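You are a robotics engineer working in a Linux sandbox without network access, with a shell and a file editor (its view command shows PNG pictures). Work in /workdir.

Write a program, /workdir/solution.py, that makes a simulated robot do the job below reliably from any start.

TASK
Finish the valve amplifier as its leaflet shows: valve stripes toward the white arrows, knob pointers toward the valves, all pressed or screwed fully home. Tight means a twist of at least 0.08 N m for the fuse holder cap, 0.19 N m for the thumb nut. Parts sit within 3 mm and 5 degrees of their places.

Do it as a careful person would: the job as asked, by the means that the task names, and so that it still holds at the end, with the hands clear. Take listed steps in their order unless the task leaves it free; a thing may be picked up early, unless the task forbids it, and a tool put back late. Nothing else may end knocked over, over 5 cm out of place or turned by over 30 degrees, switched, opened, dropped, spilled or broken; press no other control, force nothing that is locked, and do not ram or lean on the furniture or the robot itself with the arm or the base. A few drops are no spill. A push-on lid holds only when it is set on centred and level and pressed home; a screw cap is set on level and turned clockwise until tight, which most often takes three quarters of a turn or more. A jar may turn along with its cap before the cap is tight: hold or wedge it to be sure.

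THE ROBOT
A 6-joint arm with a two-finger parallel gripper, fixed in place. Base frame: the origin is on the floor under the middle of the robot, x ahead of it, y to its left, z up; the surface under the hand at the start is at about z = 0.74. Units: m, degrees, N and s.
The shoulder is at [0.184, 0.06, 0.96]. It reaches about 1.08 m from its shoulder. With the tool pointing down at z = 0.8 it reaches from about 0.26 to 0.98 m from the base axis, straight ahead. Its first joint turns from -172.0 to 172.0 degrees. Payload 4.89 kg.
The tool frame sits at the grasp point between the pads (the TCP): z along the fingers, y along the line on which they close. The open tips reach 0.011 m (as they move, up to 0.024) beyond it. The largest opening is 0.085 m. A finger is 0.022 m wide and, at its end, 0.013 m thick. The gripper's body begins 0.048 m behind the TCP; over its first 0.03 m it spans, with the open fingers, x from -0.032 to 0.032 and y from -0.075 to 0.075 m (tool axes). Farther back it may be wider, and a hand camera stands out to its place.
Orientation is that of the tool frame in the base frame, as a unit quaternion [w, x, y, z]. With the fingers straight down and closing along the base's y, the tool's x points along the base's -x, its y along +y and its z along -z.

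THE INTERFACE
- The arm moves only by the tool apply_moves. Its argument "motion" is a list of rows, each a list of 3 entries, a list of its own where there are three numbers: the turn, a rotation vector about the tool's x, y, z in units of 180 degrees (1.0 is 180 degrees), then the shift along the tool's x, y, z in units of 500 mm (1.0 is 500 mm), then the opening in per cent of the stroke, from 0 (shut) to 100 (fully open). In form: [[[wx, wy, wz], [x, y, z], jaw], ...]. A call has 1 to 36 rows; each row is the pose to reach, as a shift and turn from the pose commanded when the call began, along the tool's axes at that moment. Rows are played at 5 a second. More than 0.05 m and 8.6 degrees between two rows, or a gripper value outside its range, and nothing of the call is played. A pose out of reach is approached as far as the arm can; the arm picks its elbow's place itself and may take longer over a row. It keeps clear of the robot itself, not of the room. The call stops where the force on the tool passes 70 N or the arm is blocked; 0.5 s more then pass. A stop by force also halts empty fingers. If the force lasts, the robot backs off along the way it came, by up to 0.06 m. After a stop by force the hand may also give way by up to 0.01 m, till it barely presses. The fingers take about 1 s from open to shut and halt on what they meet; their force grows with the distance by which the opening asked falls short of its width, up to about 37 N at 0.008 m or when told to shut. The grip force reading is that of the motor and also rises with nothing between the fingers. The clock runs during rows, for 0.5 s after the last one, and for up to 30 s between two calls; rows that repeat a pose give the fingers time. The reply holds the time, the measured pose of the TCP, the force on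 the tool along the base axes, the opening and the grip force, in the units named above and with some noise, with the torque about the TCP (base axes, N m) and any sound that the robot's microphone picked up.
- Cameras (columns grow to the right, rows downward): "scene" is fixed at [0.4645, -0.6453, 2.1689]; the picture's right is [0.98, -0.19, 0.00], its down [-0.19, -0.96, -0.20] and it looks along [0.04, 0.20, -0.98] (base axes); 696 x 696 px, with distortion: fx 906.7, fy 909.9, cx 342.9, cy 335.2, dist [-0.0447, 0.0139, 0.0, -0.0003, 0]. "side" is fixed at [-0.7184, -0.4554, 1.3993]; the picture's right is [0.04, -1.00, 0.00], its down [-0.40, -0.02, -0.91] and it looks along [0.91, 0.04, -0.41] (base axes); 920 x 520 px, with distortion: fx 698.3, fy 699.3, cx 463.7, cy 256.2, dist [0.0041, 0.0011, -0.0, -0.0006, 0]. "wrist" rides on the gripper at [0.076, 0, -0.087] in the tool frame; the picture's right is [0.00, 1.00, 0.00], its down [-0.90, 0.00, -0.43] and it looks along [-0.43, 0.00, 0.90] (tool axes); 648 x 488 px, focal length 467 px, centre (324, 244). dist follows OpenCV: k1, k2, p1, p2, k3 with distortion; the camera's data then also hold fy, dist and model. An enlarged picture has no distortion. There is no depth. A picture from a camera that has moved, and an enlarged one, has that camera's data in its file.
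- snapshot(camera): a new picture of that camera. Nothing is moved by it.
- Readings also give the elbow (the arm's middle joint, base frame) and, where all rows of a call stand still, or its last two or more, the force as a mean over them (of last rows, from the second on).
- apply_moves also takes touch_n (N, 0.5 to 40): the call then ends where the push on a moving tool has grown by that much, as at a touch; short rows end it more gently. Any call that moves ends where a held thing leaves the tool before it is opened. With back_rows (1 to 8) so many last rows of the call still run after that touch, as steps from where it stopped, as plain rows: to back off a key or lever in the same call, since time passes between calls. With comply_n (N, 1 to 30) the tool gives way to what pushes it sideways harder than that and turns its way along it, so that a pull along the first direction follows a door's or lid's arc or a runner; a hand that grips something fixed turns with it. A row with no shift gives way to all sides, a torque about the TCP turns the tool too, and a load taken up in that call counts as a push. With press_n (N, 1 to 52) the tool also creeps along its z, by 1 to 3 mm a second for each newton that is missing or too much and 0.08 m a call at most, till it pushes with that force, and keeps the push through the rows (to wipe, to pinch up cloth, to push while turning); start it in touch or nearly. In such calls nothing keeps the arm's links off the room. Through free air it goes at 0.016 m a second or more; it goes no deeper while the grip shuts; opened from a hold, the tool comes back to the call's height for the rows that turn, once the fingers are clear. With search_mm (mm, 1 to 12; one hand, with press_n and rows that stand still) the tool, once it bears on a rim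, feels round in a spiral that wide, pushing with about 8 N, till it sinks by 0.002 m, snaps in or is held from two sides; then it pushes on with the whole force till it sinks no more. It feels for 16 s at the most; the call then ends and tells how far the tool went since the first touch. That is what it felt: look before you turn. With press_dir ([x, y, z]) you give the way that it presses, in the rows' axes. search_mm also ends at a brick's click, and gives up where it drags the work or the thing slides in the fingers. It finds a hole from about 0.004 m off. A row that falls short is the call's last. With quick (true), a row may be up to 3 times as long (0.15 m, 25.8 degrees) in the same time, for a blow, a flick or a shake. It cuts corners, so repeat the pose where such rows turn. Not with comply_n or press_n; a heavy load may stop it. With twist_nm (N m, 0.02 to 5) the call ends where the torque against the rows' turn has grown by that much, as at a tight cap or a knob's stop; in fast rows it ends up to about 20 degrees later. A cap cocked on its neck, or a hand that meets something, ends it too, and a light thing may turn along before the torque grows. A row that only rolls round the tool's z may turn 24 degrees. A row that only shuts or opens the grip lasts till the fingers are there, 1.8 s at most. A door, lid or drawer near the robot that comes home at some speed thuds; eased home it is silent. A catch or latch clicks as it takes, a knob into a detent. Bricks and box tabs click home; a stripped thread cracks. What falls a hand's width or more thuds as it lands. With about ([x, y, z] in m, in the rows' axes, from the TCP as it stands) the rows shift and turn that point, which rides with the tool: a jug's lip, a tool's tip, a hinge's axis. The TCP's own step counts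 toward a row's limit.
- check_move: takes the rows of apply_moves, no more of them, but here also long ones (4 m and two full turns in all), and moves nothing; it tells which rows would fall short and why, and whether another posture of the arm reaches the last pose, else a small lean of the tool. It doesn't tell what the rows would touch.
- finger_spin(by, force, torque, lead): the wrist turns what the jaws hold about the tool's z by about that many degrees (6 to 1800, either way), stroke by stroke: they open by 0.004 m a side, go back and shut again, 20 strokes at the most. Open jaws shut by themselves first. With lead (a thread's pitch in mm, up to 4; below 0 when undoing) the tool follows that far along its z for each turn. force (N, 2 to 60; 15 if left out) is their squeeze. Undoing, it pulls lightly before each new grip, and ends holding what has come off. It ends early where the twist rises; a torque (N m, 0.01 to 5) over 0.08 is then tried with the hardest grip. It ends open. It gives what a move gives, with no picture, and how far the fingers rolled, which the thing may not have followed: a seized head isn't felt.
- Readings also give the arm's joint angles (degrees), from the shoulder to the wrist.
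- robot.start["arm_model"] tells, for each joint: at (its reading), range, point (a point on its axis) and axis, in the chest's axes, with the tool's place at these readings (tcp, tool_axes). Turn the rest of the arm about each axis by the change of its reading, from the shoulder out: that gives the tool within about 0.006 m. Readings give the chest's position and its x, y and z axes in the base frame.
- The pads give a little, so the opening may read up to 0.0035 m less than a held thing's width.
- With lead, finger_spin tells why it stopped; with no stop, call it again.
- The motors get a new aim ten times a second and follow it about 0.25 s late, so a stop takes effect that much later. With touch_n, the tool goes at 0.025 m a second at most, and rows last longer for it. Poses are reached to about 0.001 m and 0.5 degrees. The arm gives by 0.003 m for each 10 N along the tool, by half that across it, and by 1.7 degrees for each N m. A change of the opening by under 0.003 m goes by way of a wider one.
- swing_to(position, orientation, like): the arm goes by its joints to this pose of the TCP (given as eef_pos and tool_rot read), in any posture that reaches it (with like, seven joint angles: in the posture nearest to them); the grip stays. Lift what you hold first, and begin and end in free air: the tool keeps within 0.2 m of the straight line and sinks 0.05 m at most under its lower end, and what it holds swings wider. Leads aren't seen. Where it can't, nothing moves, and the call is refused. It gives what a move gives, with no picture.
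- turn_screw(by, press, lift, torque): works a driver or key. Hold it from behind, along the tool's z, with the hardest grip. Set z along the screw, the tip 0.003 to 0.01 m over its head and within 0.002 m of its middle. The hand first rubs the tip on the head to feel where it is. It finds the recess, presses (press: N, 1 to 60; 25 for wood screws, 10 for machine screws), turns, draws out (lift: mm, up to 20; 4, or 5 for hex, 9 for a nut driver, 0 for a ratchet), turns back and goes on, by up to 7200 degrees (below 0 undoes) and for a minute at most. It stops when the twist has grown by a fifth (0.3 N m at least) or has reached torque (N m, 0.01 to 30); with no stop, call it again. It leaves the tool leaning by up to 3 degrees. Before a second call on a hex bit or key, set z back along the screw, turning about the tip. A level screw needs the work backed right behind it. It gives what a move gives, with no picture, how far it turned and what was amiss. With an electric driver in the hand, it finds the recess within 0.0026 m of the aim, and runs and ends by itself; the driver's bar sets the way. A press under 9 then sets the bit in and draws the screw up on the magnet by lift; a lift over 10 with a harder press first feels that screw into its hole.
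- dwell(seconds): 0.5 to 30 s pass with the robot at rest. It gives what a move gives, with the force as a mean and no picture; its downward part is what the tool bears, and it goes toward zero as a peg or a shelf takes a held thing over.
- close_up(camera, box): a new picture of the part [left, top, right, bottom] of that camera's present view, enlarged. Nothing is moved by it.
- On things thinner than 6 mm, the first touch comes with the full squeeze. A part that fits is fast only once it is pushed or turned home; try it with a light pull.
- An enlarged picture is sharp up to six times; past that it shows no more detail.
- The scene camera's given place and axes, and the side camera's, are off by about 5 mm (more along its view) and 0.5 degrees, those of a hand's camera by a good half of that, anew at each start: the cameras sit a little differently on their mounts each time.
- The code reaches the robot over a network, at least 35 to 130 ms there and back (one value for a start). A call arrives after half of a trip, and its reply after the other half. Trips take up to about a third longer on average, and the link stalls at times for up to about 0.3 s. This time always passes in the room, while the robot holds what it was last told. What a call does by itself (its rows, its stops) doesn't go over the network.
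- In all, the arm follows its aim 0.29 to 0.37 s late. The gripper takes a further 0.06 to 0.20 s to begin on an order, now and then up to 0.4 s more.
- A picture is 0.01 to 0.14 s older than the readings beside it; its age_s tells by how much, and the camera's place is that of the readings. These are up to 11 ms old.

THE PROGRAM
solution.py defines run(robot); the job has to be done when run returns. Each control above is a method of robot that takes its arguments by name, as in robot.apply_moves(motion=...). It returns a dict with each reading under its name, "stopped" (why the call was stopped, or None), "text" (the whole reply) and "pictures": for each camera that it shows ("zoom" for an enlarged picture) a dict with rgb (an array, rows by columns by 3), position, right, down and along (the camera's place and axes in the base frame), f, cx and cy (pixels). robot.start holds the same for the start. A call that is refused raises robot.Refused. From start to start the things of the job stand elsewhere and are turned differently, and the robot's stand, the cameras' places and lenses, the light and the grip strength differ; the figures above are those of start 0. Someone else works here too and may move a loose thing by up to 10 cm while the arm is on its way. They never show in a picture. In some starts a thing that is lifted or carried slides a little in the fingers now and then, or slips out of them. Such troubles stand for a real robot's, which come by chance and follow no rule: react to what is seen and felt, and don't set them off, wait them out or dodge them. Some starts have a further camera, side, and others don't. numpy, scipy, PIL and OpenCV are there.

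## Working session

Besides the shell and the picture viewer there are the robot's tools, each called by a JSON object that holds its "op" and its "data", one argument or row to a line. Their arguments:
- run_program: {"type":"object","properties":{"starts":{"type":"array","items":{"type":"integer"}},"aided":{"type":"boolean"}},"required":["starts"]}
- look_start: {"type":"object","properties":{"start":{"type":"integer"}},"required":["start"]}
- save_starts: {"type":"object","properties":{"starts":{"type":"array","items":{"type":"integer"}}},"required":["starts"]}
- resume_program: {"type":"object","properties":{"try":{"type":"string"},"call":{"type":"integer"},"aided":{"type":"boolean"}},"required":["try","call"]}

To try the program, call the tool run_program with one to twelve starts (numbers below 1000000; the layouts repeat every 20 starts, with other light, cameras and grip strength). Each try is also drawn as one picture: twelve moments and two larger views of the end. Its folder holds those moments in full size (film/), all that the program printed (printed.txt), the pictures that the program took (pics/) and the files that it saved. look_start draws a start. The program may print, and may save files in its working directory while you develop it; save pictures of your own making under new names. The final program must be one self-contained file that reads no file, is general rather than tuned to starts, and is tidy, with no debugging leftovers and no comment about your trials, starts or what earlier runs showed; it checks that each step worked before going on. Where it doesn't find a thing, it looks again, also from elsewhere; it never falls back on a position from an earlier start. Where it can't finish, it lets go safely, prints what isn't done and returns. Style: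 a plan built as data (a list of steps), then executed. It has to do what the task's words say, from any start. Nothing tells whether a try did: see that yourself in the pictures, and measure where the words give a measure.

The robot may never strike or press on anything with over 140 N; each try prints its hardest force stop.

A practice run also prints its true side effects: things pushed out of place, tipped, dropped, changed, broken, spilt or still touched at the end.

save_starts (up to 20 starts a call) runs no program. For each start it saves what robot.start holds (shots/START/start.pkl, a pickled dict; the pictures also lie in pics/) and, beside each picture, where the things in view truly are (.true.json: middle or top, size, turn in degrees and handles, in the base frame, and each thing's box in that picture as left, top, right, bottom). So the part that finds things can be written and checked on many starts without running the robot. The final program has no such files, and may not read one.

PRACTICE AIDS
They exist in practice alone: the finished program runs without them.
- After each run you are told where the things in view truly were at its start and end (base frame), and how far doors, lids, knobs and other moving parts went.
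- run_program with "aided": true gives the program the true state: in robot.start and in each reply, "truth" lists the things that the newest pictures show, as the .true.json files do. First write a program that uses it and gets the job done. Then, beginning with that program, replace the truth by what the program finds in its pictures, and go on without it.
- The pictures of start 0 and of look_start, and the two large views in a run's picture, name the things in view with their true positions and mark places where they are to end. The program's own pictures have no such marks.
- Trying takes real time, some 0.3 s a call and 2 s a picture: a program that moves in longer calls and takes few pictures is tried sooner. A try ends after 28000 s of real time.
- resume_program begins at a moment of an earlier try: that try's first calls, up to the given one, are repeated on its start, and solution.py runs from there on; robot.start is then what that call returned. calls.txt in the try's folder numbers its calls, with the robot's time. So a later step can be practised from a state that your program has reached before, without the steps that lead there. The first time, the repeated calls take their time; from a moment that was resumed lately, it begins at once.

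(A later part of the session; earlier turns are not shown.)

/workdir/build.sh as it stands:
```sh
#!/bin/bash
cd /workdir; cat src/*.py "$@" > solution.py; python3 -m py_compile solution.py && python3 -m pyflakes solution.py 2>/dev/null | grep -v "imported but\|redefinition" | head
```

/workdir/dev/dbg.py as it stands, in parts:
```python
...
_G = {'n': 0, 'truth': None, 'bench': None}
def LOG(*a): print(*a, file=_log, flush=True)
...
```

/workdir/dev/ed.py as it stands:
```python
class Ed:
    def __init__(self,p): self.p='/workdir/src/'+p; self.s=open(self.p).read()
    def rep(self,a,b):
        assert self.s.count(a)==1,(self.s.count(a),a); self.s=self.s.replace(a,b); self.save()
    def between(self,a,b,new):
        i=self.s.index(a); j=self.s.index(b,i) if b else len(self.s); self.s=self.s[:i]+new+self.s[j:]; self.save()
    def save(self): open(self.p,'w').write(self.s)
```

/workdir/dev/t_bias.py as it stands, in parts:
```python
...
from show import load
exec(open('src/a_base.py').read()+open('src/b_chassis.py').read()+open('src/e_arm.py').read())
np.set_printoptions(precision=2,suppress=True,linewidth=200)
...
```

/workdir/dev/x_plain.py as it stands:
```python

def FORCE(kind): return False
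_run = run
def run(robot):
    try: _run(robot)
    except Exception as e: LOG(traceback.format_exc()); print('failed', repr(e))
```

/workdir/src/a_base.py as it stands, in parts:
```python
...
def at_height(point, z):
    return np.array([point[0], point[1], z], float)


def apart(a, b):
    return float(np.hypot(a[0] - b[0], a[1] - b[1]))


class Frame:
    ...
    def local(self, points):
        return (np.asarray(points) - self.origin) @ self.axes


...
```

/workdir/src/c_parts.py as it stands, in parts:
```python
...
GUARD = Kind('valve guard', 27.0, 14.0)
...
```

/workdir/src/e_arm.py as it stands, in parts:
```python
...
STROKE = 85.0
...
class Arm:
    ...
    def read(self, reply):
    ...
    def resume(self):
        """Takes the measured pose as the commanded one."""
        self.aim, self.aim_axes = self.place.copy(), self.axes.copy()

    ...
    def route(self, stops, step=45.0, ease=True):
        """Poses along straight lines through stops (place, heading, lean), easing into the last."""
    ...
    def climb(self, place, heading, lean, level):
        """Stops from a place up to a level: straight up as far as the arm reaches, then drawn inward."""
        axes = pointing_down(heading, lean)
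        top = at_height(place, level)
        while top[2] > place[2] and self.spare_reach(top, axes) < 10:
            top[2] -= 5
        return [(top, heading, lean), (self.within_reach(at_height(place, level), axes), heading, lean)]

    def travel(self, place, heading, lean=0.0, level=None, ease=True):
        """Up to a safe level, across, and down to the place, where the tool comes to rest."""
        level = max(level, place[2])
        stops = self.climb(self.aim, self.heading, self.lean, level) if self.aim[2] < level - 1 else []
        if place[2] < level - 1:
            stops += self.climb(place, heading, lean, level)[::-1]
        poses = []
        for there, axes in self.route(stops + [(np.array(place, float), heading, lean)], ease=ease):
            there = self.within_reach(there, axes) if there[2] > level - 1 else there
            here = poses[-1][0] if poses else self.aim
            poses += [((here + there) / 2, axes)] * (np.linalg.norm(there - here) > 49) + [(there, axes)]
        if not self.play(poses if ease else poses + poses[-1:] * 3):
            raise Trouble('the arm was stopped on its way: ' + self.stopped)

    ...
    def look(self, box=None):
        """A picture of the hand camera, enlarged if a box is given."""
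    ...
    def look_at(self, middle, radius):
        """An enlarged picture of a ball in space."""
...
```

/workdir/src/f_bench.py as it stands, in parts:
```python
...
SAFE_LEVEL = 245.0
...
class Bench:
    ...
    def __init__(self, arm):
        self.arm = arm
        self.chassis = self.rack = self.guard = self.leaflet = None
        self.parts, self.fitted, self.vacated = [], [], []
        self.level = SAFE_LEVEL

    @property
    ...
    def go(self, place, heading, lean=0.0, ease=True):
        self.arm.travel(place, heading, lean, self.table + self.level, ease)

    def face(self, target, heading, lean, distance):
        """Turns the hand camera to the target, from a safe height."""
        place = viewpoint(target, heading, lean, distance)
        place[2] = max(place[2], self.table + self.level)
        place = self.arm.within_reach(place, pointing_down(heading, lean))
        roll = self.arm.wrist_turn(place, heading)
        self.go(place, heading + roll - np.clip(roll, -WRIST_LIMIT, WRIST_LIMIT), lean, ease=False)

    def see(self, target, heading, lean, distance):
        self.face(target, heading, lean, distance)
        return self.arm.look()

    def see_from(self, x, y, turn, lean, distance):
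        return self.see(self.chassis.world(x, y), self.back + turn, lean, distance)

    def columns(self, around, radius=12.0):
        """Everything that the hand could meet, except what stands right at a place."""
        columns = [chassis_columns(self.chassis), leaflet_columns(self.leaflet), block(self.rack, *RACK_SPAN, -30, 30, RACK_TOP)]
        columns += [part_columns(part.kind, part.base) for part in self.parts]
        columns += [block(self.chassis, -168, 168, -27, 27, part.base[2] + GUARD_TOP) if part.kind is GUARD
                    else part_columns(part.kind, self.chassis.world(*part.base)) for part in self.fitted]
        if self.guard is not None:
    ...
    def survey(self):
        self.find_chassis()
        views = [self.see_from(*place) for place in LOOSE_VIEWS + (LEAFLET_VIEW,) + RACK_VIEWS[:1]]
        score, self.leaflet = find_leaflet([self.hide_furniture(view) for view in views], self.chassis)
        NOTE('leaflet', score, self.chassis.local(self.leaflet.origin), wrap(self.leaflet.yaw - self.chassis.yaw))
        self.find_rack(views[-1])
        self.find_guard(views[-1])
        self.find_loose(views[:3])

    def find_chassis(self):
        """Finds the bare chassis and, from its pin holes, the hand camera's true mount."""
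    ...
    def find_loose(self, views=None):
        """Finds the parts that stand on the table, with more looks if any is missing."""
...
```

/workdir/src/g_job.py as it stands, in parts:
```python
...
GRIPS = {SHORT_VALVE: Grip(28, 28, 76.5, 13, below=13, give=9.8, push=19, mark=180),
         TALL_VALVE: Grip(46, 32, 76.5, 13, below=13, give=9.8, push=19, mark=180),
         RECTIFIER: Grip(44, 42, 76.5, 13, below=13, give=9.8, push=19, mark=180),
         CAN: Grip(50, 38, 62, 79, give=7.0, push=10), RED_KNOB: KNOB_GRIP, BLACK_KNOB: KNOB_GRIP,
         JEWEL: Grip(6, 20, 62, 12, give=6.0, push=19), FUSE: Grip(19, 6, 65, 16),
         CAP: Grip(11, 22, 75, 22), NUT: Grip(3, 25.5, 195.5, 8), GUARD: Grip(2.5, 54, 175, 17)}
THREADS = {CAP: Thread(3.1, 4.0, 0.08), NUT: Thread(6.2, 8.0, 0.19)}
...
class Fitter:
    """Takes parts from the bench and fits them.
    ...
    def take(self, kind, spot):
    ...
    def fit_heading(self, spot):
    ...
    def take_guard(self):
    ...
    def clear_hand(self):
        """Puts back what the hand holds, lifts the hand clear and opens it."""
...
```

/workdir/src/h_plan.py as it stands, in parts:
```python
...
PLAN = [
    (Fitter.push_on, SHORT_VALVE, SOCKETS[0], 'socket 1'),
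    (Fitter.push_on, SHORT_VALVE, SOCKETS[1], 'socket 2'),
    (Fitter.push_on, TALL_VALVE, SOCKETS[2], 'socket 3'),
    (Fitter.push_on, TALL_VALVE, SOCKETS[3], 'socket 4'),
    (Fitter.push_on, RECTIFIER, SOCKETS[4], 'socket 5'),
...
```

{"op": "run_program", "data": {
  "starts": [7,61,62,63,64,65,66,68,69,70,74,75],
  "aided": true
}}

```text
start 7: the program ran to its end; ended at 0 s after 0 calls; force stops 0; side effects: none; picture: runs/023_start7/film.png
truly, at the start (base frame, m): amplifier chassis middle [0.5, -0.395, 0.841], turned -147.0 degrees; fuse middle [0.582, -0.114, 0.76], turned -137.0 degrees; valve guard middle [0.798, -0.153, 0.747], turned -53.0 degrees; short preamp valve middle [0.618, -0.152, 0.785], turned -122.0 degrees; valve shield can middle [0.312, -0.645, 0.782], turned -138.0 degrees; short preamp valve middle [0.695, -0.233, 0.785], turned -157.0 degrees; valve shield can middle [0.378, -0.68, 0.782], turned -128.0 degrees; tall power valve middle [0.657, -0.193, 0.796], turned -162.0 degrees; tall power valve middle [0.772, -0.315, 0.796], turned -127.0 degrees; bulbous rectifier valve middle [0.734, -0.274, 0.802], turned -107.0 degrees; pointer knob middle [0.22, -0.462, 0.749], turned -93.0 degrees; pointer knob middle [0.179, -0.54, 0.749], turned -161.0 degrees; pointer knob middle [0.282, -0.523, 0.749], turned -147.0 degrees; pointer knob middle [0.245, -0.579, 0.749], turned -106.0 degrees; lamp jewel middle [0.335, -0.564, 0.75], turned -140.0 degrees; fuse holder cap middle [0.271, -0.616, 0.755], turned -140.0 degrees
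truly, at the end (base frame, m): amplifier chassis middle [0.5, -0.395, 0.841], turned -147.0 degrees; fuse middle [0.582, -0.114, 0.76], turned -137.0 degrees; valve guard middle [0.798, -0.153, 0.747], turned -53.0 degrees; short preamp valve middle [0.618, -0.152, 0.785], turned -122.0 degrees; valve shield can middle [0.312, -0.645, 0.782], turned -138.0 degrees; short preamp valve middle [0.695, -0.233, 0.785], turned -157.0 degrees; valve shield can middle [0.378, -0.68, 0.782], turned -128.0 degrees; tall power valve middle [0.657, -0.193, 0.796], turned -162.0 degrees; tall power valve middle [0.772, -0.315, 0.796], turned -127.0 degrees; bulbous rectifier valve middle [0.734, -0.274, 0.802], turned -107.0 degrees; pointer knob middle [0.22, -0.462, 0.749], turned -93.0 degrees; pointer knob middle [0.179, -0.54, 0.749], turned -161.0 degrees; pointer knob middle [0.282, -0.523, 0.749], turned -147.0 degrees; pointer knob middle [0.245, -0.579, 0.749], turned -106.0 degrees; lamp jewel middle [0.335, -0.564, 0.75], turned -140.0 degrees; fuse holder cap middle [0.271, -0.616, 0.755], turned -140.0 degrees
failed TypeError("can't multiply sequence by non-int of type 'numpy.bool'")

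start 61: the program ran to its end; ended at 0 s after 0 calls; force stops 0; side effects: none; picture: runs/023_start61/film.png
truly, at the start (base frame, m): amplifier chassis middle [0.479, -0.37, 0.841], turned -128.0 degrees; fuse middle [0.565, -0.114, 0.76], turned -133.0 degrees; valve guard middle [0.808, -0.141, 0.747], turned -49.0 degrees; short preamp valve middle [0.603, -0.15, 0.785], turned -118.0 degrees; valve shield can middle [0.43, -0.686, 0.782], turned -146.0 degrees; short preamp valve middle [0.685, -0.226, 0.785], turned -153.0 degrees; valve shield can middle [0.364, -0.621, 0.782], turned -132.0 degrees; tall power valve middle [0.644, -0.188, 0.796], turned -158.0 degrees; tall power valve middle [0.767, -0.302, 0.796], turned -123.0 degrees; bulbous rectifier valve middle [0.726, -0.264, 0.802], turned -103.0 degrees; pointer knob middle [0.222, -0.425, 0.749], turned -105.0 degrees; pointer knob middle [0.158, -0.521, 0.749], turned -167.0 degrees; pointer knob middle [0.267, -0.531, 0.749], turned -114.0 degrees; pointer knob middle [0.201, -0.488, 0.749], turned -127.0 degrees; lamp jewel middle [0.304, -0.561, 0.75], turned -153.0 degrees; fuse holder cap middle [0.233, -0.629, 0.755], turned -144.0 degrees
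truly, at the end (base frame, m): amplifier chassis middle [0.479, -0.37, 0.841], turned -128.0 degrees; fuse middle [0.565, -0.114, 0.76], turned -133.0 degrees; valve guard middle [0.808, -0.141, 0.747], turned -49.0 degrees; short preamp valve middle [0.603, -0.15, 0.785], turned -118.0 degrees; valve shield can middle [0.43, -0.686, 0.782], turned -146.0 degrees; short preamp valve middle [0.685, -0.226, 0.785], turned -153.0 degrees; valve shield can middle [0.364, -0.621, 0.782], turned -132.0 degrees; tall power valve middle [0.644, -0.188, 0.796], turned -158.0 degrees; tall power valve middle [0.767, -0.302, 0.796], turned -123.0 degrees; bulbous rectifier valve middle [0.726, -0.264, 0.802], turned -103.0 degrees; pointer knob middle [0.222, -0.425, 0.749], turned -105.0 degrees; pointer knob middle [0.158, -0.521, 0.749], turned -167.0 degrees; pointer knob middle [0.267, -0.531, 0.749], turned -114.0 degrees; pointer knob middle [0.201, -0.488, 0.749], turned -127.0 degrees; lamp jewel middle [0.304, -0.561, 0.75], turned -153.0 degrees; fuse holder cap middle [0.233, -0.629, 0.755], turned -144.0 degrees
failed TypeError("can't multiply sequence by non-int of type 'numpy.bool'")

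start 62: the program ran to its end; ended at 0 s after 0 calls; force stops 0; side effects: none; picture: runs/023_start62/film.png
truly, at the start (base frame, m): amplifier chassis middle [0.474, -0.365, 0.841], turned -151.0 degrees; fuse middle [0.659, -0.169, 0.76], turned -134.0 degrees; valve guard middle [0.804, -0.163, 0.747], turned -37.0 degrees; short preamp valve middle [0.696, -0.205, 0.785], turned -119.0 degrees; valve shield can middle [0.398, -0.66, 0.782], turned -134.0 degrees; short preamp valve middle [0.777, -0.283, 0.785], turned -154.0 degrees; valve shield can middle [0.339, -0.711, 0.782], turned -118.0 degrees; tall power valve middle [0.737, -0.244, 0.796], turned -159.0 degrees; tall power valve middle [0.858, -0.36, 0.796], turned -124.0 degrees; bulbous rectifier valve middle [0.817, -0.321, 0.802], turned -104.0 degrees; pointer knob middle [0.219, -0.449, 0.749], turned -126.0 degrees; pointer knob middle [0.176, -0.477, 0.749], turned 171.0 degrees; pointer knob middle [0.266, -0.5, 0.749], turned -149.0 degrees; pointer knob middle [0.169, -0.542, 0.749], turned -108.0 degrees; lamp jewel middle [0.241, -0.536, 0.75], turned -116.0 degrees; fuse holder cap middle [0.28, -0.583, 0.755], turned -122.0 degrees
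truly, at the end (base frame, m): amplifier chassis middle [0.474, -0.365, 0.841], turned -151.0 degrees; fuse middle [0.659, -0.169, 0.76], turned -134.0 degrees; valve guard middle [0.804, -0.163, 0.747], turned -37.0 degrees; short preamp valve middle [0.696, -0.205, 0.785], turned -119.0 degrees; valve shield can middle [0.398, -0.66, 0.782], turned -134.0 degrees; short preamp valve middle [0.777, -0.283, 0.785], turned -154.0 degrees; valve shield can middle [0.339, -0.711, 0.782], turned -118.0 degrees; tall power valve middle [0.737, -0.244, 0.796], turned -159.0 degrees; tall power valve middle [0.858, -0.36, 0.796], turned -124.0 degrees; bulbous rectifier valve middle [0.817, -0.321, 0.802], turned -104.0 degrees; pointer knob middle [0.219, -0.449, 0.749], turned -126.0 degrees; pointer knob middle [0.176, -0.477, 0.749], turned 171.0 degrees; pointer knob middle [0.266, -0.5, 0.749], turned -149.0 degrees; pointer knob middle [0.169, -0.542, 0.749], turned -108.0 degrees; lamp jewel middle [0.241, -0.536, 0.75], turned -116.0 degrees; fuse holder cap middle [0.28, -0.583, 0.755], turned -122.0 degrees
failed TypeError("can't multiply sequence by non-int of type 'numpy.bool'")

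start 63: the program ran to its end; ended at 0 s after 0 calls; force stops 0; side effects: none; picture: runs/023_start63/film.png
truly, at the start (base frame, m): amplifier chassis middle [0.539, -0.305, 0.841], turned -97.0 degrees; fuse middle [0.48, -0.045, 0.76], turned -93.0 degrees; valve guard middle [0.549, 0.069, 0.747], turned -4.0 degrees; short preamp valve middle [0.532, -0.048, 0.785], turned -78.0 degrees; valve shield can middle [0.581, -0.643, 0.782], turned -94.0 degrees; short preamp valve middle [0.644, -0.053, 0.785], turned -113.0 degrees; valve shield can middle [0.695, -0.551, 0.782], turned -117.0 degrees; tall power valve middle [0.588, -0.05, 0.796], turned -118.0 degrees; tall power valve middle [0.756, -0.059, 0.796], turned -83.0 degrees; bulbous rectifier valve middle [0.7, -0.056, 0.802], turned -63.0 degrees; pointer knob middle [0.522, -0.631, 0.749], turned -57.0 degrees; pointer knob middle [0.394, -0.524, 0.749], turned -93.0 degrees; pointer knob middle [0.44, -0.591, 0.749], turned -103.0 degrees; pointer knob middle [0.414, -0.659, 0.749], turned -52.0 degrees; lamp jewel middle [0.507, -0.566, 0.75], turned -63.0 degrees; fuse holder cap middle [0.521, -0.688, 0.755], turned -109.0 degrees
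truly, at the end (base frame, m): amplifier chassis middle [0.539, -0.305, 0.841], turned -97.0 degrees; fuse middle [0.48, -0.045, 0.76], turned -93.0 degrees; valve guard middle [0.549, 0.069, 0.747], turned -4.0 degrees; short preamp valve middle [0.532, -0.048, 0.785], turned -78.0 degrees; valve shield can middle [0.581, -0.643, 0.782], turned -94.0 degrees; short preamp valve middle [0.644, -0.053, 0.785], turned -113.0 degrees; valve shield can middle [0.695, -0.551, 0.782], turned -117.0 degrees; tall power valve middle [0.588, -0.05, 0.796], turned -118.0 degrees; tall power valve middle [0.756, -0.059, 0.796], turned -83.0 degrees; bulbous rectifier valve middle [0.7, -0.056, 0.802], turned -63.0 degrees; pointer knob middle [0.522, -0.631, 0.749], turned -57.0 degrees; pointer knob middle [0.394, -0.524, 0.749], turned -93.0 degrees; pointer knob middle [0.44, -0.591, 0.749], turned -103.0 degrees; pointer knob middle [0.414, -0.659, 0.749], turned -52.0 degrees; lamp jewel middle [0.507, -0.566, 0.75], turned -63.0 degrees; fuse holder cap middle [0.521, -0.688, 0.755], turned -109.0 degrees
failed TypeError("can't multiply sequence by non-int of type 'numpy.bool'")

start 64: the program ran to its end; ended at 0 s after 0 calls; force stops 0; side effects: none; picture: runs/023_start64/film.png
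truly, at the start (base frame, m): amplifier chassis middle [0.541, -0.396, 0.841], turned -135.0 degrees; fuse middle [0.596, -0.122, 0.76], turned -134.0 degrees; valve guard middle [0.779, -0.187, 0.747], turned -46.0 degrees; short preamp valve middle [0.634, -0.158, 0.785], turned -119.0 degrees; valve shield can middle [0.409, -0.658, 0.782], turned -145.0 degrees; short preamp valve middle [0.714, -0.236, 0.785], turned -154.0 degrees; valve shield can middle [0.396, -0.738, 0.782], turned -101.0 degrees; tall power valve middle [0.674, -0.197, 0.796], turned -159.0 degrees; tall power valve middle [0.794, -0.314, 0.796], turned -124.0 degrees; bulbous rectifier valve middle [0.754, -0.275, 0.802], turned -104.0 degrees; pointer knob middle [0.333, -0.405, 0.749], turned -88.0 degrees; pointer knob middle [0.349, -0.508, 0.749], turned -145.0 degrees; pointer knob middle [0.244, -0.42, 0.749], turned -155.0 degrees; pointer knob middle [0.216, -0.491, 0.749], turned -124.0 degrees; lamp jewel middle [0.287, -0.581, 0.75], turned -160.0 degrees; fuse holder cap middle [0.24, -0.645, 0.755], turned -155.0 degrees
truly, at the end (base frame, m): amplifier chassis middle [0.541, -0.396, 0.841], turned -135.0 degrees; fuse middle [0.596, -0.122, 0.76], turned -134.0 degrees; valve guard middle [0.779, -0.187, 0.747], turned -46.0 degrees; short preamp valve middle [0.634, -0.158, 0.785], turned -119.0 degrees; valve shield can middle [0.409, -0.658, 0.782], turned -145.0 degrees; short preamp valve middle [0.714, -0.236, 0.785], turned -154.0 degrees; valve shield can middle [0.396, -0.738, 0.782], turned -101.0 degrees; tall power valve middle [0.674, -0.197, 0.796], turned -159.0 degrees; tall power valve middle [0.794, -0.314, 0.796], turned -124.0 degrees; bulbous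 rectifier valve middle [0.754, -0.275, 0.802], turned -104.0 degrees; pointer knob middle [0.333, -0.405, 0.749], turned -88.0 degrees; pointer knob middle [0.349, -0.508, 0.749], turned -145.0 degrees; pointer knob middle [0.244, -0.42, 0.749], turned -155.0 degrees; pointer knob middle [0.216, -0.491, 0.749], turned -124.0 degrees; lamp jewel middle [0.287, -0.581, 0.75], turned -160.0 degrees; fuse holder cap middle [0.24, -0.645, 0.755], turned -155.0 degrees
failed TypeError("can't multiply sequence by non-int of type 'numpy.bool'")

start 65: the program ran to its end; ended at 0 s after 0 calls; force stops 0; side effects: none; picture: runs/023_start65/film.png
truly, at the start (base frame, m): amplifier chassis middle [0.487, -0.402, 0.841], turned -127.0 degrees; fuse middle [0.59, -0.12, 0.76], turned -132.0 degrees; valve guard middle [0.792, -0.144, 0.747], turned -49.0 degrees; short preamp valve middle [0.628, -0.154, 0.785], turned -117.0 degrees; valve shield can middle [0.505, -0.616, 0.782], turned -122.0 degrees; short preamp valve middle [0.712, -0.229, 0.785], turned -152.0 degrees; valve shield can middle [0.403, -0.738, 0.782], turned -143.0 degrees; tall power valve middle [0.67, -0.191, 0.796], turned -157.0 degrees; tall power valve middle [0.796, -0.303, 0.796], turned -122.0 degrees; bulbous rectifier valve middle [0.754, -0.266, 0.802], turned -102.0 degrees; pointer knob middle [0.211, -0.471, 0.749], turned -100.0 degrees; pointer knob middle [0.151, -0.526, 0.749], turned -177.0 degrees; pointer knob middle [0.266, -0.498, 0.749], turned -127.0 degrees; pointer knob middle [0.181, -0.58, 0.749], turned -89.0 degrees; lamp jewel middle [0.394, -0.625, 0.75], turned -144.0 degrees; fuse holder cap middle [0.265, -0.602, 0.755], turned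 -146.0 degrees
truly, at the end (base frame, m): amplifier chassis middle [0.487, -0.402, 0.841], turned -127.0 degrees; fuse middle [0.59, -0.12, 0.76], turned -132.0 degrees; valve guard middle [0.792, -0.144, 0.747], turned -49.0 degrees; short preamp valve middle [0.628, -0.154, 0.785], turned -117.0 degrees; valve shield can middle [0.505, -0.616, 0.782], turned -122.0 degrees; short preamp valve middle [0.712, -0.229, 0.785], turned -152.0 degrees; valve shield can middle [0.403, -0.738, 0.782], turned -143.0 degrees; tall power valve middle [0.67, -0.191, 0.796], turned -157.0 degrees; tall power valve middle [0.796, -0.303, 0.796], turned -122.0 degrees; bulbous rectifier valve middle [0.754, -0.266, 0.802], turned -102.0 degrees; pointer knob middle [0.211, -0.471, 0.749], turned -100.0 degrees; pointer knob middle [0.151, -0.526, 0.749], turned -177.0 degrees; pointer knob middle [0.266, -0.498, 0.749], turned -127.0 degrees; pointer knob middle [0.181, -0.58, 0.749], turned -89.0 degrees; lamp jewel middle [0.394, -0.625, 0.75], turned -144.0 degrees; fuse holder cap middle [0.265, -0.602, 0.755], turned -146.0 degrees
failed TypeError("can't multiply sequence by non-int of type 'numpy.bool'")

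start 66: the program ran to its end; ended at 0 s after 0 calls; force stops 0; side effects: none; picture: runs/023_start66/film.png
truly, at the start (base frame, m): amplifier chassis middle [0.456, -0.344, 0.841], turned -133.0 degrees; fuse middle [0.627, -0.123, 0.76], turned -137.0 degrees; valve guard middle [0.762, -0.118, 0.747], turned -43.0 degrees; short preamp valve middle [0.663, -0.161, 0.785], turned -122.0 degrees; valve shield can middle [0.318, -0.653, 0.782], turned -146.0 degrees; short preamp valve middle [0.739, -0.243, 0.785], turned -157.0 degrees; valve shield can middle [0.329, -0.744, 0.782], turned -160.0 degrees; tall power valve middle [0.701, -0.202, 0.796], turned -162.0 degrees; tall power valve middle [0.816, -0.324, 0.796], turned -127.0 degrees; bulbous rectifier valve middle [0.778, -0.284, 0.802], turned -107.0 degrees; pointer knob middle [0.218, -0.426, 0.749], turned -93.0 degrees; pointer knob middle [0.266, -0.469, 0.749], turned 160.0 degrees; pointer knob middle [0.305, -0.511, 0.749], turned -115.0 degrees; pointer knob middle [0.2, -0.542, 0.749], turned -113.0 degrees; lamp jewel middle [0.293, -0.561, 0.75], turned -137.0 degrees; fuse holder cap middle [0.374, -0.562, 0.755], turned -129.0 degrees
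truly, at the end (base frame, m): amplifier chassis middle [0.456, -0.344, 0.841], turned -133.0 degrees; fuse middle [0.627, -0.123, 0.76], turned -137.0 degrees; valve guard middle [0.762, -0.118, 0.747], turned -43.0 degrees; short preamp valve middle [0.663, -0.161, 0.785], turned -122.0 degrees; valve shield can middle [0.318, -0.653, 0.782], turned -146.0 degrees; short preamp valve middle [0.739, -0.243, 0.785], turned -157.0 degrees; valve shield can middle [0.329, -0.744, 0.782], turned -160.0 degrees; tall power valve middle [0.701, -0.202, 0.796], turned -162.0 degrees; tall power valve middle [0.816, -0.324, 0.796], turned -127.0 degrees; bulbous rectifier valve middle [0.778, -0.284, 0.802], turned -107.0 degrees; pointer knob middle [0.218, -0.426, 0.749], turned -93.0 degrees; pointer knob middle [0.266, -0.469, 0.749], turned 160.0 degrees; pointer knob middle [0.305, -0.511, 0.749], turned -115.0 degrees; pointer knob middle [0.2, -0.542, 0.749], turned -113.0 degrees; lamp jewel middle [0.293, -0.561, 0.75], turned -137.0 degrees; fuse holder cap middle [0.374, -0.562, 0.755], turned -129.0 degrees
failed TypeError("can't multiply sequence by non-int of type 'numpy.bool'")

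start 68: the program ran to its end; ended at 0 s after 0 calls; force stops 0; side effects: none; picture: runs/023_start68/film.png
truly, at the start (base frame, m): amplifier chassis middle [0.463, -0.331, 0.841], turned -141.0 degrees; fuse middle [0.618, -0.128, 0.76], turned -136.0 degrees; valve guard middle [0.767, -0.101, 0.747], turned -51.0 degrees; short preamp valve middle [0.654, -0.166, 0.785], turned -121.0 degrees; valve shield can middle [0.392, -0.643, 0.782], turned -127.0 degrees; short preamp valve middle [0.731, -0.247, 0.785], turned -156.0 degrees; valve shield can middle [0.333, -0.692, 0.782], turned -162.0 degrees; tall power valve middle [0.693, -0.206, 0.796], turned -161.0 degrees; tall power valve middle [0.808, -0.328, 0.796], turned -126.0 degrees; bulbous rectifier valve middle [0.77, -0.288, 0.802], turned -106.0 degrees; pointer knob middle [0.253, -0.465, 0.749], turned -107.0 degrees; pointer knob middle [0.202, -0.612, 0.749], turned -174.0 degrees; pointer knob middle [0.35, -0.59, 0.749], turned -125.0 degrees; pointer knob middle [0.175, -0.538, 0.749], turned -75.0 degrees; lamp jewel middle [0.299, -0.479, 0.75], turned -140.0 degrees; fuse holder cap middle [0.28, -0.666, 0.755], turned -115.0 degrees
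truly, at the end (base frame, m): amplifier chassis middle [0.463, -0.331, 0.841], turned -141.0 degrees; fuse middle [0.618, -0.128, 0.76], turned -136.0 degrees; valve guard middle [0.767, -0.101, 0.747], turned -51.0 degrees; short preamp valve middle [0.654, -0.166, 0.785], turned -121.0 degrees; valve shield can middle [0.392, -0.643, 0.782], turned -127.0 degrees; short preamp valve middle [0.731, -0.247, 0.785], turned -156.0 degrees; valve shield can middle [0.333, -0.692, 0.782], turned -162.0 degrees; tall power valve middle [0.693, -0.206, 0.796], turned -161.0 degrees; tall power valve middle [0.808, -0.328, 0.796], turned -126.0 degrees; bulbous rectifier valve middle [0.77, -0.288, 0.802], turned -106.0 degrees; pointer knob middle [0.253, -0.465, 0.749], turned -107.0 degrees; pointer knob middle [0.202, -0.612, 0.749], turned -174.0 degrees; pointer knob middle [0.35, -0.59, 0.749], turned -125.0 degrees; pointer knob middle [0.175, -0.538, 0.749], turned -75.0 degrees; lamp jewel middle [0.299, -0.479, 0.75], turned -140.0 degrees; fuse holder cap middle [0.28, -0.666, 0.755], turned -115.0 degrees
failed TypeError("can't multiply sequence by non-int of type 'numpy.bool'")

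start 69: the program ran to its end; ended at 0 s after 0 calls; force stops 0; side effects: none; picture: runs/023_start69/film.png
truly, at the start (base frame, m): amplifier chassis middle [0.483, -0.394, 0.841], turned -134.0 degrees; fuse middle [0.54, -0.119, 0.76], turned -130.0 degrees; valve guard middle [0.839, -0.219, 0.747], turned -56.0 degrees; short preamp valve middle [0.58, -0.153, 0.785], turned -115.0 degrees; valve shield can middle [0.396, -0.644, 0.782], turned -130.0 degrees; short preamp valve middle [0.666, -0.224, 0.785], turned -150.0 degrees; valve shield can middle [0.369, -0.756, 0.782], turned -148.0 degrees; tall power valve middle [0.623, -0.189, 0.796], turned -155.0 degrees; tall power valve middle [0.752, -0.296, 0.796], turned -120.0 degrees; bulbous rectifier valve middle [0.709, -0.26, 0.802], turned -100.0 degrees; pointer knob middle [0.225, -0.489, 0.749], turned -114.0 degrees; pointer knob middle [0.247, -0.439, 0.749], turned 167.0 degrees; pointer knob middle [0.285, -0.407, 0.749], turned -105.0 degrees; pointer knob middle [0.264, -0.635, 0.749], turned -86.0 degrees; lamp jewel middle [0.317, -0.525, 0.75], turned -129.0 degrees; fuse holder cap middle [0.31, -0.608, 0.755], turned -108.0 degrees
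truly, at the end (base frame, m): amplifier chassis middle [0.483, -0.394, 0.841], turned -134.0 degrees; fuse middle [0.54, -0.119, 0.76], turned -130.0 degrees; valve guard middle [0.839, -0.219, 0.747], turned -56.0 degrees; short preamp valve middle [0.58, -0.153, 0.785], turned -115.0 degrees; valve shield can middle [0.396, -0.644, 0.782], turned -130.0 degrees; short preamp valve middle [0.666, -0.224, 0.785], turned -150.0 degrees; valve shield can middle [0.369, -0.756, 0.782], turned -148.0 degrees; tall power valve middle [0.623, -0.189, 0.796], turned -155.0 degrees; tall power valve middle [0.752, -0.296, 0.796], turned -120.0 degrees; bulbous rectifier valve middle [0.709, -0.26, 0.802], turned -100.0 degrees; pointer knob middle [0.225, -0.489, 0.749], turned -114.0 degrees; pointer knob middle [0.247, -0.439, 0.749], turned 167.0 degrees; pointer knob middle [0.285, -0.407, 0.749], turned -105.0 degrees; pointer knob middle [0.264, -0.635, 0.749], turned -86.0 degrees; lamp jewel middle [0.317, -0.525, 0.75], turned -129.0 degrees; fuse holder cap middle [0.31, -0.608, 0.755], turned -108.0 degrees
failed TypeError("can't multiply sequence by non-int of type 'numpy.bool'")

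start 70: the program ran to its end; ended at 0 s after 0 calls; force stops 0; side effects: none; picture: runs/023_start70/film.png
truly, at the start (base frame, m): amplifier chassis middle [0.476, -0.328, 0.841], turned -138.0 degrees; fuse middle [0.569, -0.076, 0.76], turned -134.0 degrees; valve guard middle [0.762, -0.096, 0.747], turned -40.0 degrees; short preamp valve middle [0.606, -0.113, 0.785], turned -119.0 degrees; valve shield can middle [0.415, -0.631, 0.782], turned -151.0 degrees; short preamp valve middle [0.687, -0.191, 0.785], turned -154.0 degrees; valve shield can middle [0.281, -0.694, 0.782], turned -157.0 degrees; tall power valve middle [0.646, -0.152, 0.796], turned -159.0 degrees; tall power valve middle [0.767, -0.269, 0.796], turned -124.0 degrees; bulbous rectifier valve middle [0.727, -0.23, 0.802], turned -104.0 degrees; pointer knob middle [0.282, -0.442, 0.749], turned -133.0 degrees; pointer knob middle [0.217, -0.492, 0.749], turned 164.0 degrees; pointer knob middle [0.399, -0.554, 0.749], turned -140.0 degrees; pointer knob middle [0.303, -0.503, 0.749], turned -73.0 degrees; lamp jewel middle [0.465, -0.562, 0.75], turned -134.0 degrees; fuse holder cap middle [0.368, -0.602, 0.755], turned -169.0 degrees
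truly, at the end (base frame, m): amplifier chassis middle [0.476, -0.328, 0.841], turned -138.0 degrees; fuse middle [0.569, -0.076, 0.76], turned -134.0 degrees; valve guard middle [0.762, -0.096, 0.747], turned -40.0 degrees; short preamp valve middle [0.606, -0.113, 0.785], turned -119.0 degrees; valve shield can middle [0.415, -0.631, 0.782], turned -151.0 degrees; short preamp valve middle [0.687, -0.191, 0.785], turned -154.0 degrees; valve shield can middle [0.281, -0.694, 0.782], turned -157.0 degrees; tall power valve middle [0.646, -0.152, 0.796], turned -159.0 degrees; tall power valve middle [0.767, -0.269, 0.796], turned -124.0 degrees; bulbous rectifier valve middle [0.727, -0.23, 0.802], turned -104.0 degrees; pointer knob middle [0.282, -0.442, 0.749], turned -133.0 degrees; pointer knob middle [0.217, -0.492, 0.749], turned 164.0 degrees; pointer knob middle [0.399, -0.554, 0.749], turned -140.0 degrees; pointer knob middle [0.303, -0.503, 0.749], turned -73.0 degrees; lamp jewel middle [0.465, -0.562, 0.75], turned -134.0 degrees; fuse holder cap middle [0.368, -0.602, 0.755], turned -169.0 degrees
failed TypeError("can't multiply sequence by non-int of type 'numpy.bool'")

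start 74: the program ran to its end; ended at 0 s after 0 calls; force stops 0; side effects: none; picture: runs/023_start74/film.png
truly, at the start (base frame, m): amplifier chassis middle [0.512, -0.365, 0.841], turned -134.0 degrees; fuse middle [0.562, -0.088, 0.76], turned -133.0 degrees; valve guard middle [0.802, -0.166, 0.747], turned -54.0 degrees; short preamp valve middle [0.6, -0.123, 0.785], turned -118.0 degrees; valve shield can middle [0.504, -0.59, 0.782], turned -122.0 degrees; short preamp valve middle [0.682, -0.199, 0.785], turned -153.0 degrees; valve shield can middle [0.484, -0.69, 0.782], turned -118.0 degrees; tall power valve middle [0.641, -0.161, 0.796], turned -158.0 degrees; tall power valve middle [0.764, -0.276, 0.796], turned -123.0 degrees; bulbous rectifier valve middle [0.723, -0.237, 0.802], turned -103.0 degrees; pointer knob middle [0.27, -0.459, 0.749], turned -120.0 degrees; pointer knob middle [0.199, -0.474, 0.749], turned -176.0 degrees; pointer knob middle [0.234, -0.505, 0.749], turned -135.0 degrees; pointer knob middle [0.297, -0.645, 0.749], turned -72.0 degrees; lamp jewel middle [0.434, -0.627, 0.75], turned -164.0 degrees; fuse holder cap middle [0.33, -0.703, 0.755], turned -114.0 degrees
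truly, at the end (base frame, m): amplifier chassis middle [0.512, -0.365, 0.841], turned -134.0 degrees; fuse middle [0.562, -0.088, 0.76], turned -133.0 degrees; valve guard middle [0.802, -0.166, 0.747], turned -54.0 degrees; short preamp valve middle [0.6, -0.123, 0.785], turned -118.0 degrees; valve shield can middle [0.504, -0.59, 0.782], turned -122.0 degrees; short preamp valve middle [0.682, -0.199, 0.785], turned -153.0 degrees; valve shield can middle [0.484, -0.69, 0.782], turned -118.0 degrees; tall power valve middle [0.641, -0.161, 0.796], turned -158.0 degrees; tall power valve middle [0.764, -0.276, 0.796], turned -123.0 degrees; bulbous rectifier valve middle [0.723, -0.237, 0.802], turned -103.0 degrees; pointer knob middle [0.27, -0.459, 0.749], turned -120.0 degrees; pointer knob middle [0.199, -0.474, 0.749], turned -176.0 degrees; pointer knob middle [0.234, -0.505, 0.749], turned -135.0 degrees; pointer knob middle [0.297, -0.645, 0.749], turned -72.0 degrees; lamp jewel middle [0.434, -0.627, 0.75], turned -164.0 degrees; fuse holder cap middle [0.33, -0.703, 0.755], turned -114.0 degrees
failed TypeError("can't multiply sequence by non-int of type 'numpy.bool'")

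start 75: the program ran to its end; ended at 0 s after 0 calls; force stops 0; side effects: none; picture: runs/023_start75/film.png
truly, at the start (base frame, m): amplifier chassis middle [0.488, -0.4, 0.841], turned -131.0 degrees; fuse middle [0.635, -0.156, 0.76], turned -136.0 degrees; valve guard middle [0.746, -0.148, 0.747], turned -43.0 degrees; short preamp valve middle [0.671, -0.193, 0.785], turned -121.0 degrees; valve shield can middle [0.415, -0.666, 0.782], turned -140.0 degrees; short preamp valve middle [0.749, -0.274, 0.785], turned -156.0 degrees; valve shield can middle [0.363, -0.716, 0.782], turned -105.0 degrees; tall power valve middle [0.71, -0.233, 0.796], turned -161.0 degrees; tall power valve middle [0.827, -0.354, 0.796], turned -126.0 degrees; bulbous rectifier valve middle [0.788, -0.314, 0.802], turned -106.0 degrees; pointer knob middle [0.253, -0.484, 0.749], turned -138.0 degrees; pointer knob middle [0.149, -0.554, 0.749], turned -156.0 degrees; pointer knob middle [0.281, -0.412, 0.749], turned -127.0 degrees; pointer knob middle [0.206, -0.576, 0.749], turned -128.0 degrees; lamp jewel middle [0.267, -0.551, 0.75], turned -164.0 degrees; fuse holder cap middle [0.256, -0.635, 0.755], turned -131.0 degrees
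truly, at the end (base frame, m): amplifier chassis middle [0.488, -0.4, 0.841], turned -131.0 degrees; fuse middle [0.635, -0.156, 0.76], turned -136.0 degrees; valve guard middle [0.746, -0.148, 0.747], turned -43.0 degrees; short preamp valve middle [0.671, -0.193, 0.785], turned -121.0 degrees; valve shield can middle [0.415, -0.666, 0.782], turned -140.0 degrees; short preamp valve middle [0.749, -0.274, 0.785], turned -156.0 degrees; valve shield can middle [0.363, -0.716, 0.782], turned -105.0 degrees; tall power valve middle [0.71, -0.233, 0.796], turned -161.0 degrees; tall power valve middle [0.827, -0.354, 0.796], turned -126.0 degrees; bulbous rectifier valve middle [0.788, -0.314, 0.802], turned -106.0 degrees; pointer knob middle [0.253, -0.484, 0.749], turned -138.0 degrees; pointer knob middle [0.149, -0.554, 0.749], turned -156.0 degrees; pointer knob middle [0.281, -0.412, 0.749], turned -127.0 degrees; pointer knob middle [0.206, -0.576, 0.749], turned -128.0 degrees; lamp jewel middle [0.267, -0.551, 0.75], turned -164.0 degrees; fuse holder cap middle [0.256, -0.635, 0.755], turned -131.0 degrees
failed TypeError("can't multiply sequence by non-int of type 'numpy.bool'")
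```

```bash
cd /workdir/dev && python3 - <<'E'
from ed import Ed
e=Ed('e_arm.py')
e.rep("""            poses += [((here + there) / 2, axes)] * (np.linalg.norm(there - here) > 49) + [(there, axes)]
""","""            if np.linalg.norm(there - here) > 49:
                poses.append(((here + there) / 2, axes))
            poses.append((there, axes))
""")
E
cd /workdir; rm -rf runs/023_*; ./build.sh dev/dbg.py dev/x_plain.py
```

```text
(no output)
```

{"op": "run_program", "data": {
  "starts": [7],
  "aided": true
}}

```text
start 7: the program ran to its end; ended at 1469 s after 750 calls; force stops 0; side effects: none; picture: runs/024_start7/film.png
truly, at the start (base frame, m): amplifier chassis middle [0.5, -0.395, 0.841], turned -147.0 degrees; fuse middle [0.582, -0.114, 0.76], turned -137.0 degrees; valve guard middle [0.798, -0.153, 0.747], turned -53.0 degrees; short preamp valve middle [0.618, -0.152, 0.785], turned -122.0 degrees; valve shield can middle [0.312, -0.645, 0.782], turned -138.0 degrees; short preamp valve middle [0.695, -0.233, 0.785], turned -157.0 degrees; valve shield can middle [0.378, -0.68, 0.782], turned -128.0 degrees; tall power valve middle [0.657, -0.193, 0.796], turned -162.0 degrees; tall power valve middle [0.772, -0.315, 0.796], turned -127.0 degrees; bulbous rectifier valve middle [0.734, -0.274, 0.802], turned -107.0 degrees; pointer knob middle [0.22, -0.462, 0.749], turned -93.0 degrees; pointer knob middle [0.179, -0.54, 0.749], turned -161.0 degrees; pointer knob middle [0.282, -0.523, 0.749], turned -147.0 degrees; pointer knob middle [0.245, -0.579, 0.749], turned -106.0 degrees; lamp jewel middle [0.335, -0.564, 0.75], turned -140.0 degrees; fuse holder cap middle [0.271, -0.616, 0.755], turned -140.0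 degrees
truly, at the end (base frame, m): amplifier chassis middle [0.5, -0.395, 0.841], turned -147.0 degrees; valve guard middle [0.497, -0.391, 0.922], turned 33.0 degrees; short preamp valve middle [0.584, -0.334, 0.842], turned -147.0 degrees; valve shield can middle [0.541, -0.362, 0.844], turned 173.0 degrees; short preamp valve middle [0.541, -0.362, 0.842], turned -148.0 degrees; valve shield can middle [0.584, -0.334, 0.844], turned -38.0 degrees; tall power valve middle [0.497, -0.391, 0.853], turned -147.0 degrees; tall power valve middle [0.454, -0.419, 0.852], turned -147.0 degrees; bulbous rectifier valve middle [0.41, -0.448, 0.859], turned -148.0 degrees; pointer knob middle [0.575, -0.272, 0.815], turned -146.0 degrees; pointer knob middle [0.531, -0.3, 0.815], turned -146.0 degrees; pointer knob middle [0.488, -0.329, 0.815], turned -147.0 degrees; pointer knob middle [0.444, -0.357, 0.815], turned -145.0 degrees; lamp jewel middle [0.397, -0.388, 0.812], turned 169.0 degrees; fuse holder cap middle [0.353, -0.417, 0.827], turned 100.0 degrees; thumb nut middle [0.372, -0.473, 0.937], turned 5.0 degrees
The amplifier is finished.
```

```bash
cd /workdir; grep -n "!!" runs/024_start7/log.txt; cat runs/024_start7/printed.txt; ls runs/024_start7; cat dev/t_hold.py | head -5
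```

```text
The amplifier is finished.
calls.txt
film
film.png
log.txt
meta00.pks
meta01.pks
meta02.pks
pics
printed.txt
solution.py
exec(open('/workdir/dev/rims.py').read())
import collections
res=collections.defaultdict(list)
DO=[(0.0,0.0),(0.02,0.003),(0.04,0.003),(0.03,0.008)]
for run in sys.argv[1:]:
```

```bash
cd /workdir/dev && python3 - <<'E'
from ed import Ed
e=Ed('f_bench.py')
e.rep("""        self.parts, self.fitted, self.vacated = [], [], []
""","""        self.parts, self.fitted, self.vacated = [], [], []
        self.looks, self.references = [], []
""")
e.rep("""        self.face(target, heading, lean, distance)
        return self.arm.look()
""","""        self.face(target, heading, lean, distance)
        self.looks.append((self.arm.aim, self.arm.heading, lean, self.arm.look()))
        return self.looks[-1][-1]

    def see_around(self, middle, radius):
        \"\"\"Enlarged pictures of a ball in space from four sides.\"\"\"
        views = []
        for turn in (135, 45, -45, -135):
            self.face(middle, self.back + turn, -8, 370)
            views.append(self.arm.look_at(middle, radius))
        return views
""")
e.rep("""        self.find_loose(views[:3])
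""","""        self.find_loose(views[:3])
        self.references = list(self.looks)
""")
E
cat > /workdir/dev/x_fall.py <<'E'

def FORCE(kind): return False
def let_fall(f, kind, spot, share):
    arm, bench = f.arm, f.bench
    seat, heading = f.seat(kind, spot), (f.fit_heading(spot) if kind not in THREADS else bench.back)
    level = bench.table + bench.level
    stops = arm.climb(arm.aim, arm.heading, 0.0, level) + [(at_height(seat, level), heading, 0.0)]
    poses = arm.route(stops, ease=False)
    k = max(int(share * len(poses)), 1)
    poses = poses + poses[-1:] * 4
    rows = [[list(Rotation.from_matrix(arm.aim_axes.T @ axes).as_rotvec() / np.pi), list(arm.aim_axes.T @ (place - arm.aim) / 500.0),
             0.0 if j < k else min(100.0, 100 * (GRIPS[kind].width + 10) / STROKE)] for j, (place, axes) in enumerate(poses[:k + 4])]
    arm.read(arm.robot.apply_moves(motion=rows)); arm.resume(); arm.jaw = STROKE
    f.held, bench.level = None, SAFE_LEVEL
    arm.read(arm.robot.dwell(seconds=2.0))
    LOG('DROP', kind.name, 'at', bench.chassis.local(poses[k][0]), k, len(poses) - 4)
def state(bench):
    P = lambda parts: [(p.kind.name, p.base) for p in parts]
    F = lambda f: None if f is None else (f.origin, f.yaw)
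    return dict(parts=P(bench.parts), fitted=P(bench.fitted), rack=F(bench.rack), guard=F(bench.guard), leaflet=F(bench.leaflet), n=_G['n'], refs=len(bench.references))
def run(robot):
    rng = np.random.default_rng(int(1e4 * abs(robot.start['eef_pos'][0] + robot.start['eef_pos'][1])) + 7)
    f = Fitter(robot); arm, bench = f.arm, f.bench; bench.survey()
    S = {'first': state(bench)}
    first = [p.base.copy() for p in bench.parts]
    for n, (action, kind, spot, _) in enumerate(PLAN):
        try:
            if n in (0, 2) and rng.random() < 0.5: action(f, kind, spot)
            elif rng.random() < (0.6 if kind is not GUARD else 0.5):
                f.take_guard() if kind is GUARD else f.take(kind, spot)
                let_fall(f, kind, spot, 0.1 + 0.8 * rng.random())
                f.clear_hand()
        except Exception as e:
            LOG(traceback.format_exc())
            try: f.clear_hand()
            except Exception: LOG(traceback.format_exc())
    S['last'] = state(bench)
    T = {}
    for place, heading, lean, _ in bench.references:
        bench.go(place, heading, lean, ease=False); arm.look()
        for t in _G['truth']: T[(t['name'], tuple(np.round(t['centre'], 2)))] = t
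    S['things'] = []
    pickle.dump(S, open('state.pkl', 'wb'))
    for t in T.values():
        c = 1000 * np.array(t['centre']); p = bench.chassis.local(c)
        if 'chassis' in t['name'] or p[2] < -5 or abs(p[0]) > 520 or p[1] > 330: continue
        if t['tilt'] < 3 and (any(apart(c, q) < 3 for q in first) or any(apart(p, q.base) < 3 for q in bench.fitted)): continue
        if 'guard' in t['name'] and bench.guard is not None: continue
        n = _G['n']
        try: bench.see_around(c + rng.normal(0, 5, 3) * [1, 1, 0], 200 if 'guard' in t['name'] else 80 if 'valve' in t['name'] else 45)
        except Trouble as e: LOG(traceback.format_exc()); continue
        S['things'].append((t, n)); LOG('THING', t['name'], p, t['tilt'])
        pickle.dump(S, open('state.pkl', 'wb'))
    print(len(S['things']), 'things')
_run = run
def run(robot):
    try: _run(robot)
    except Exception as e: LOG(traceback.format_exc()); print('failed', repr(e))
E
cd /workdir; ./build.sh dev/dbg.py dev/x_fall.py
```

```text
(no output)
```

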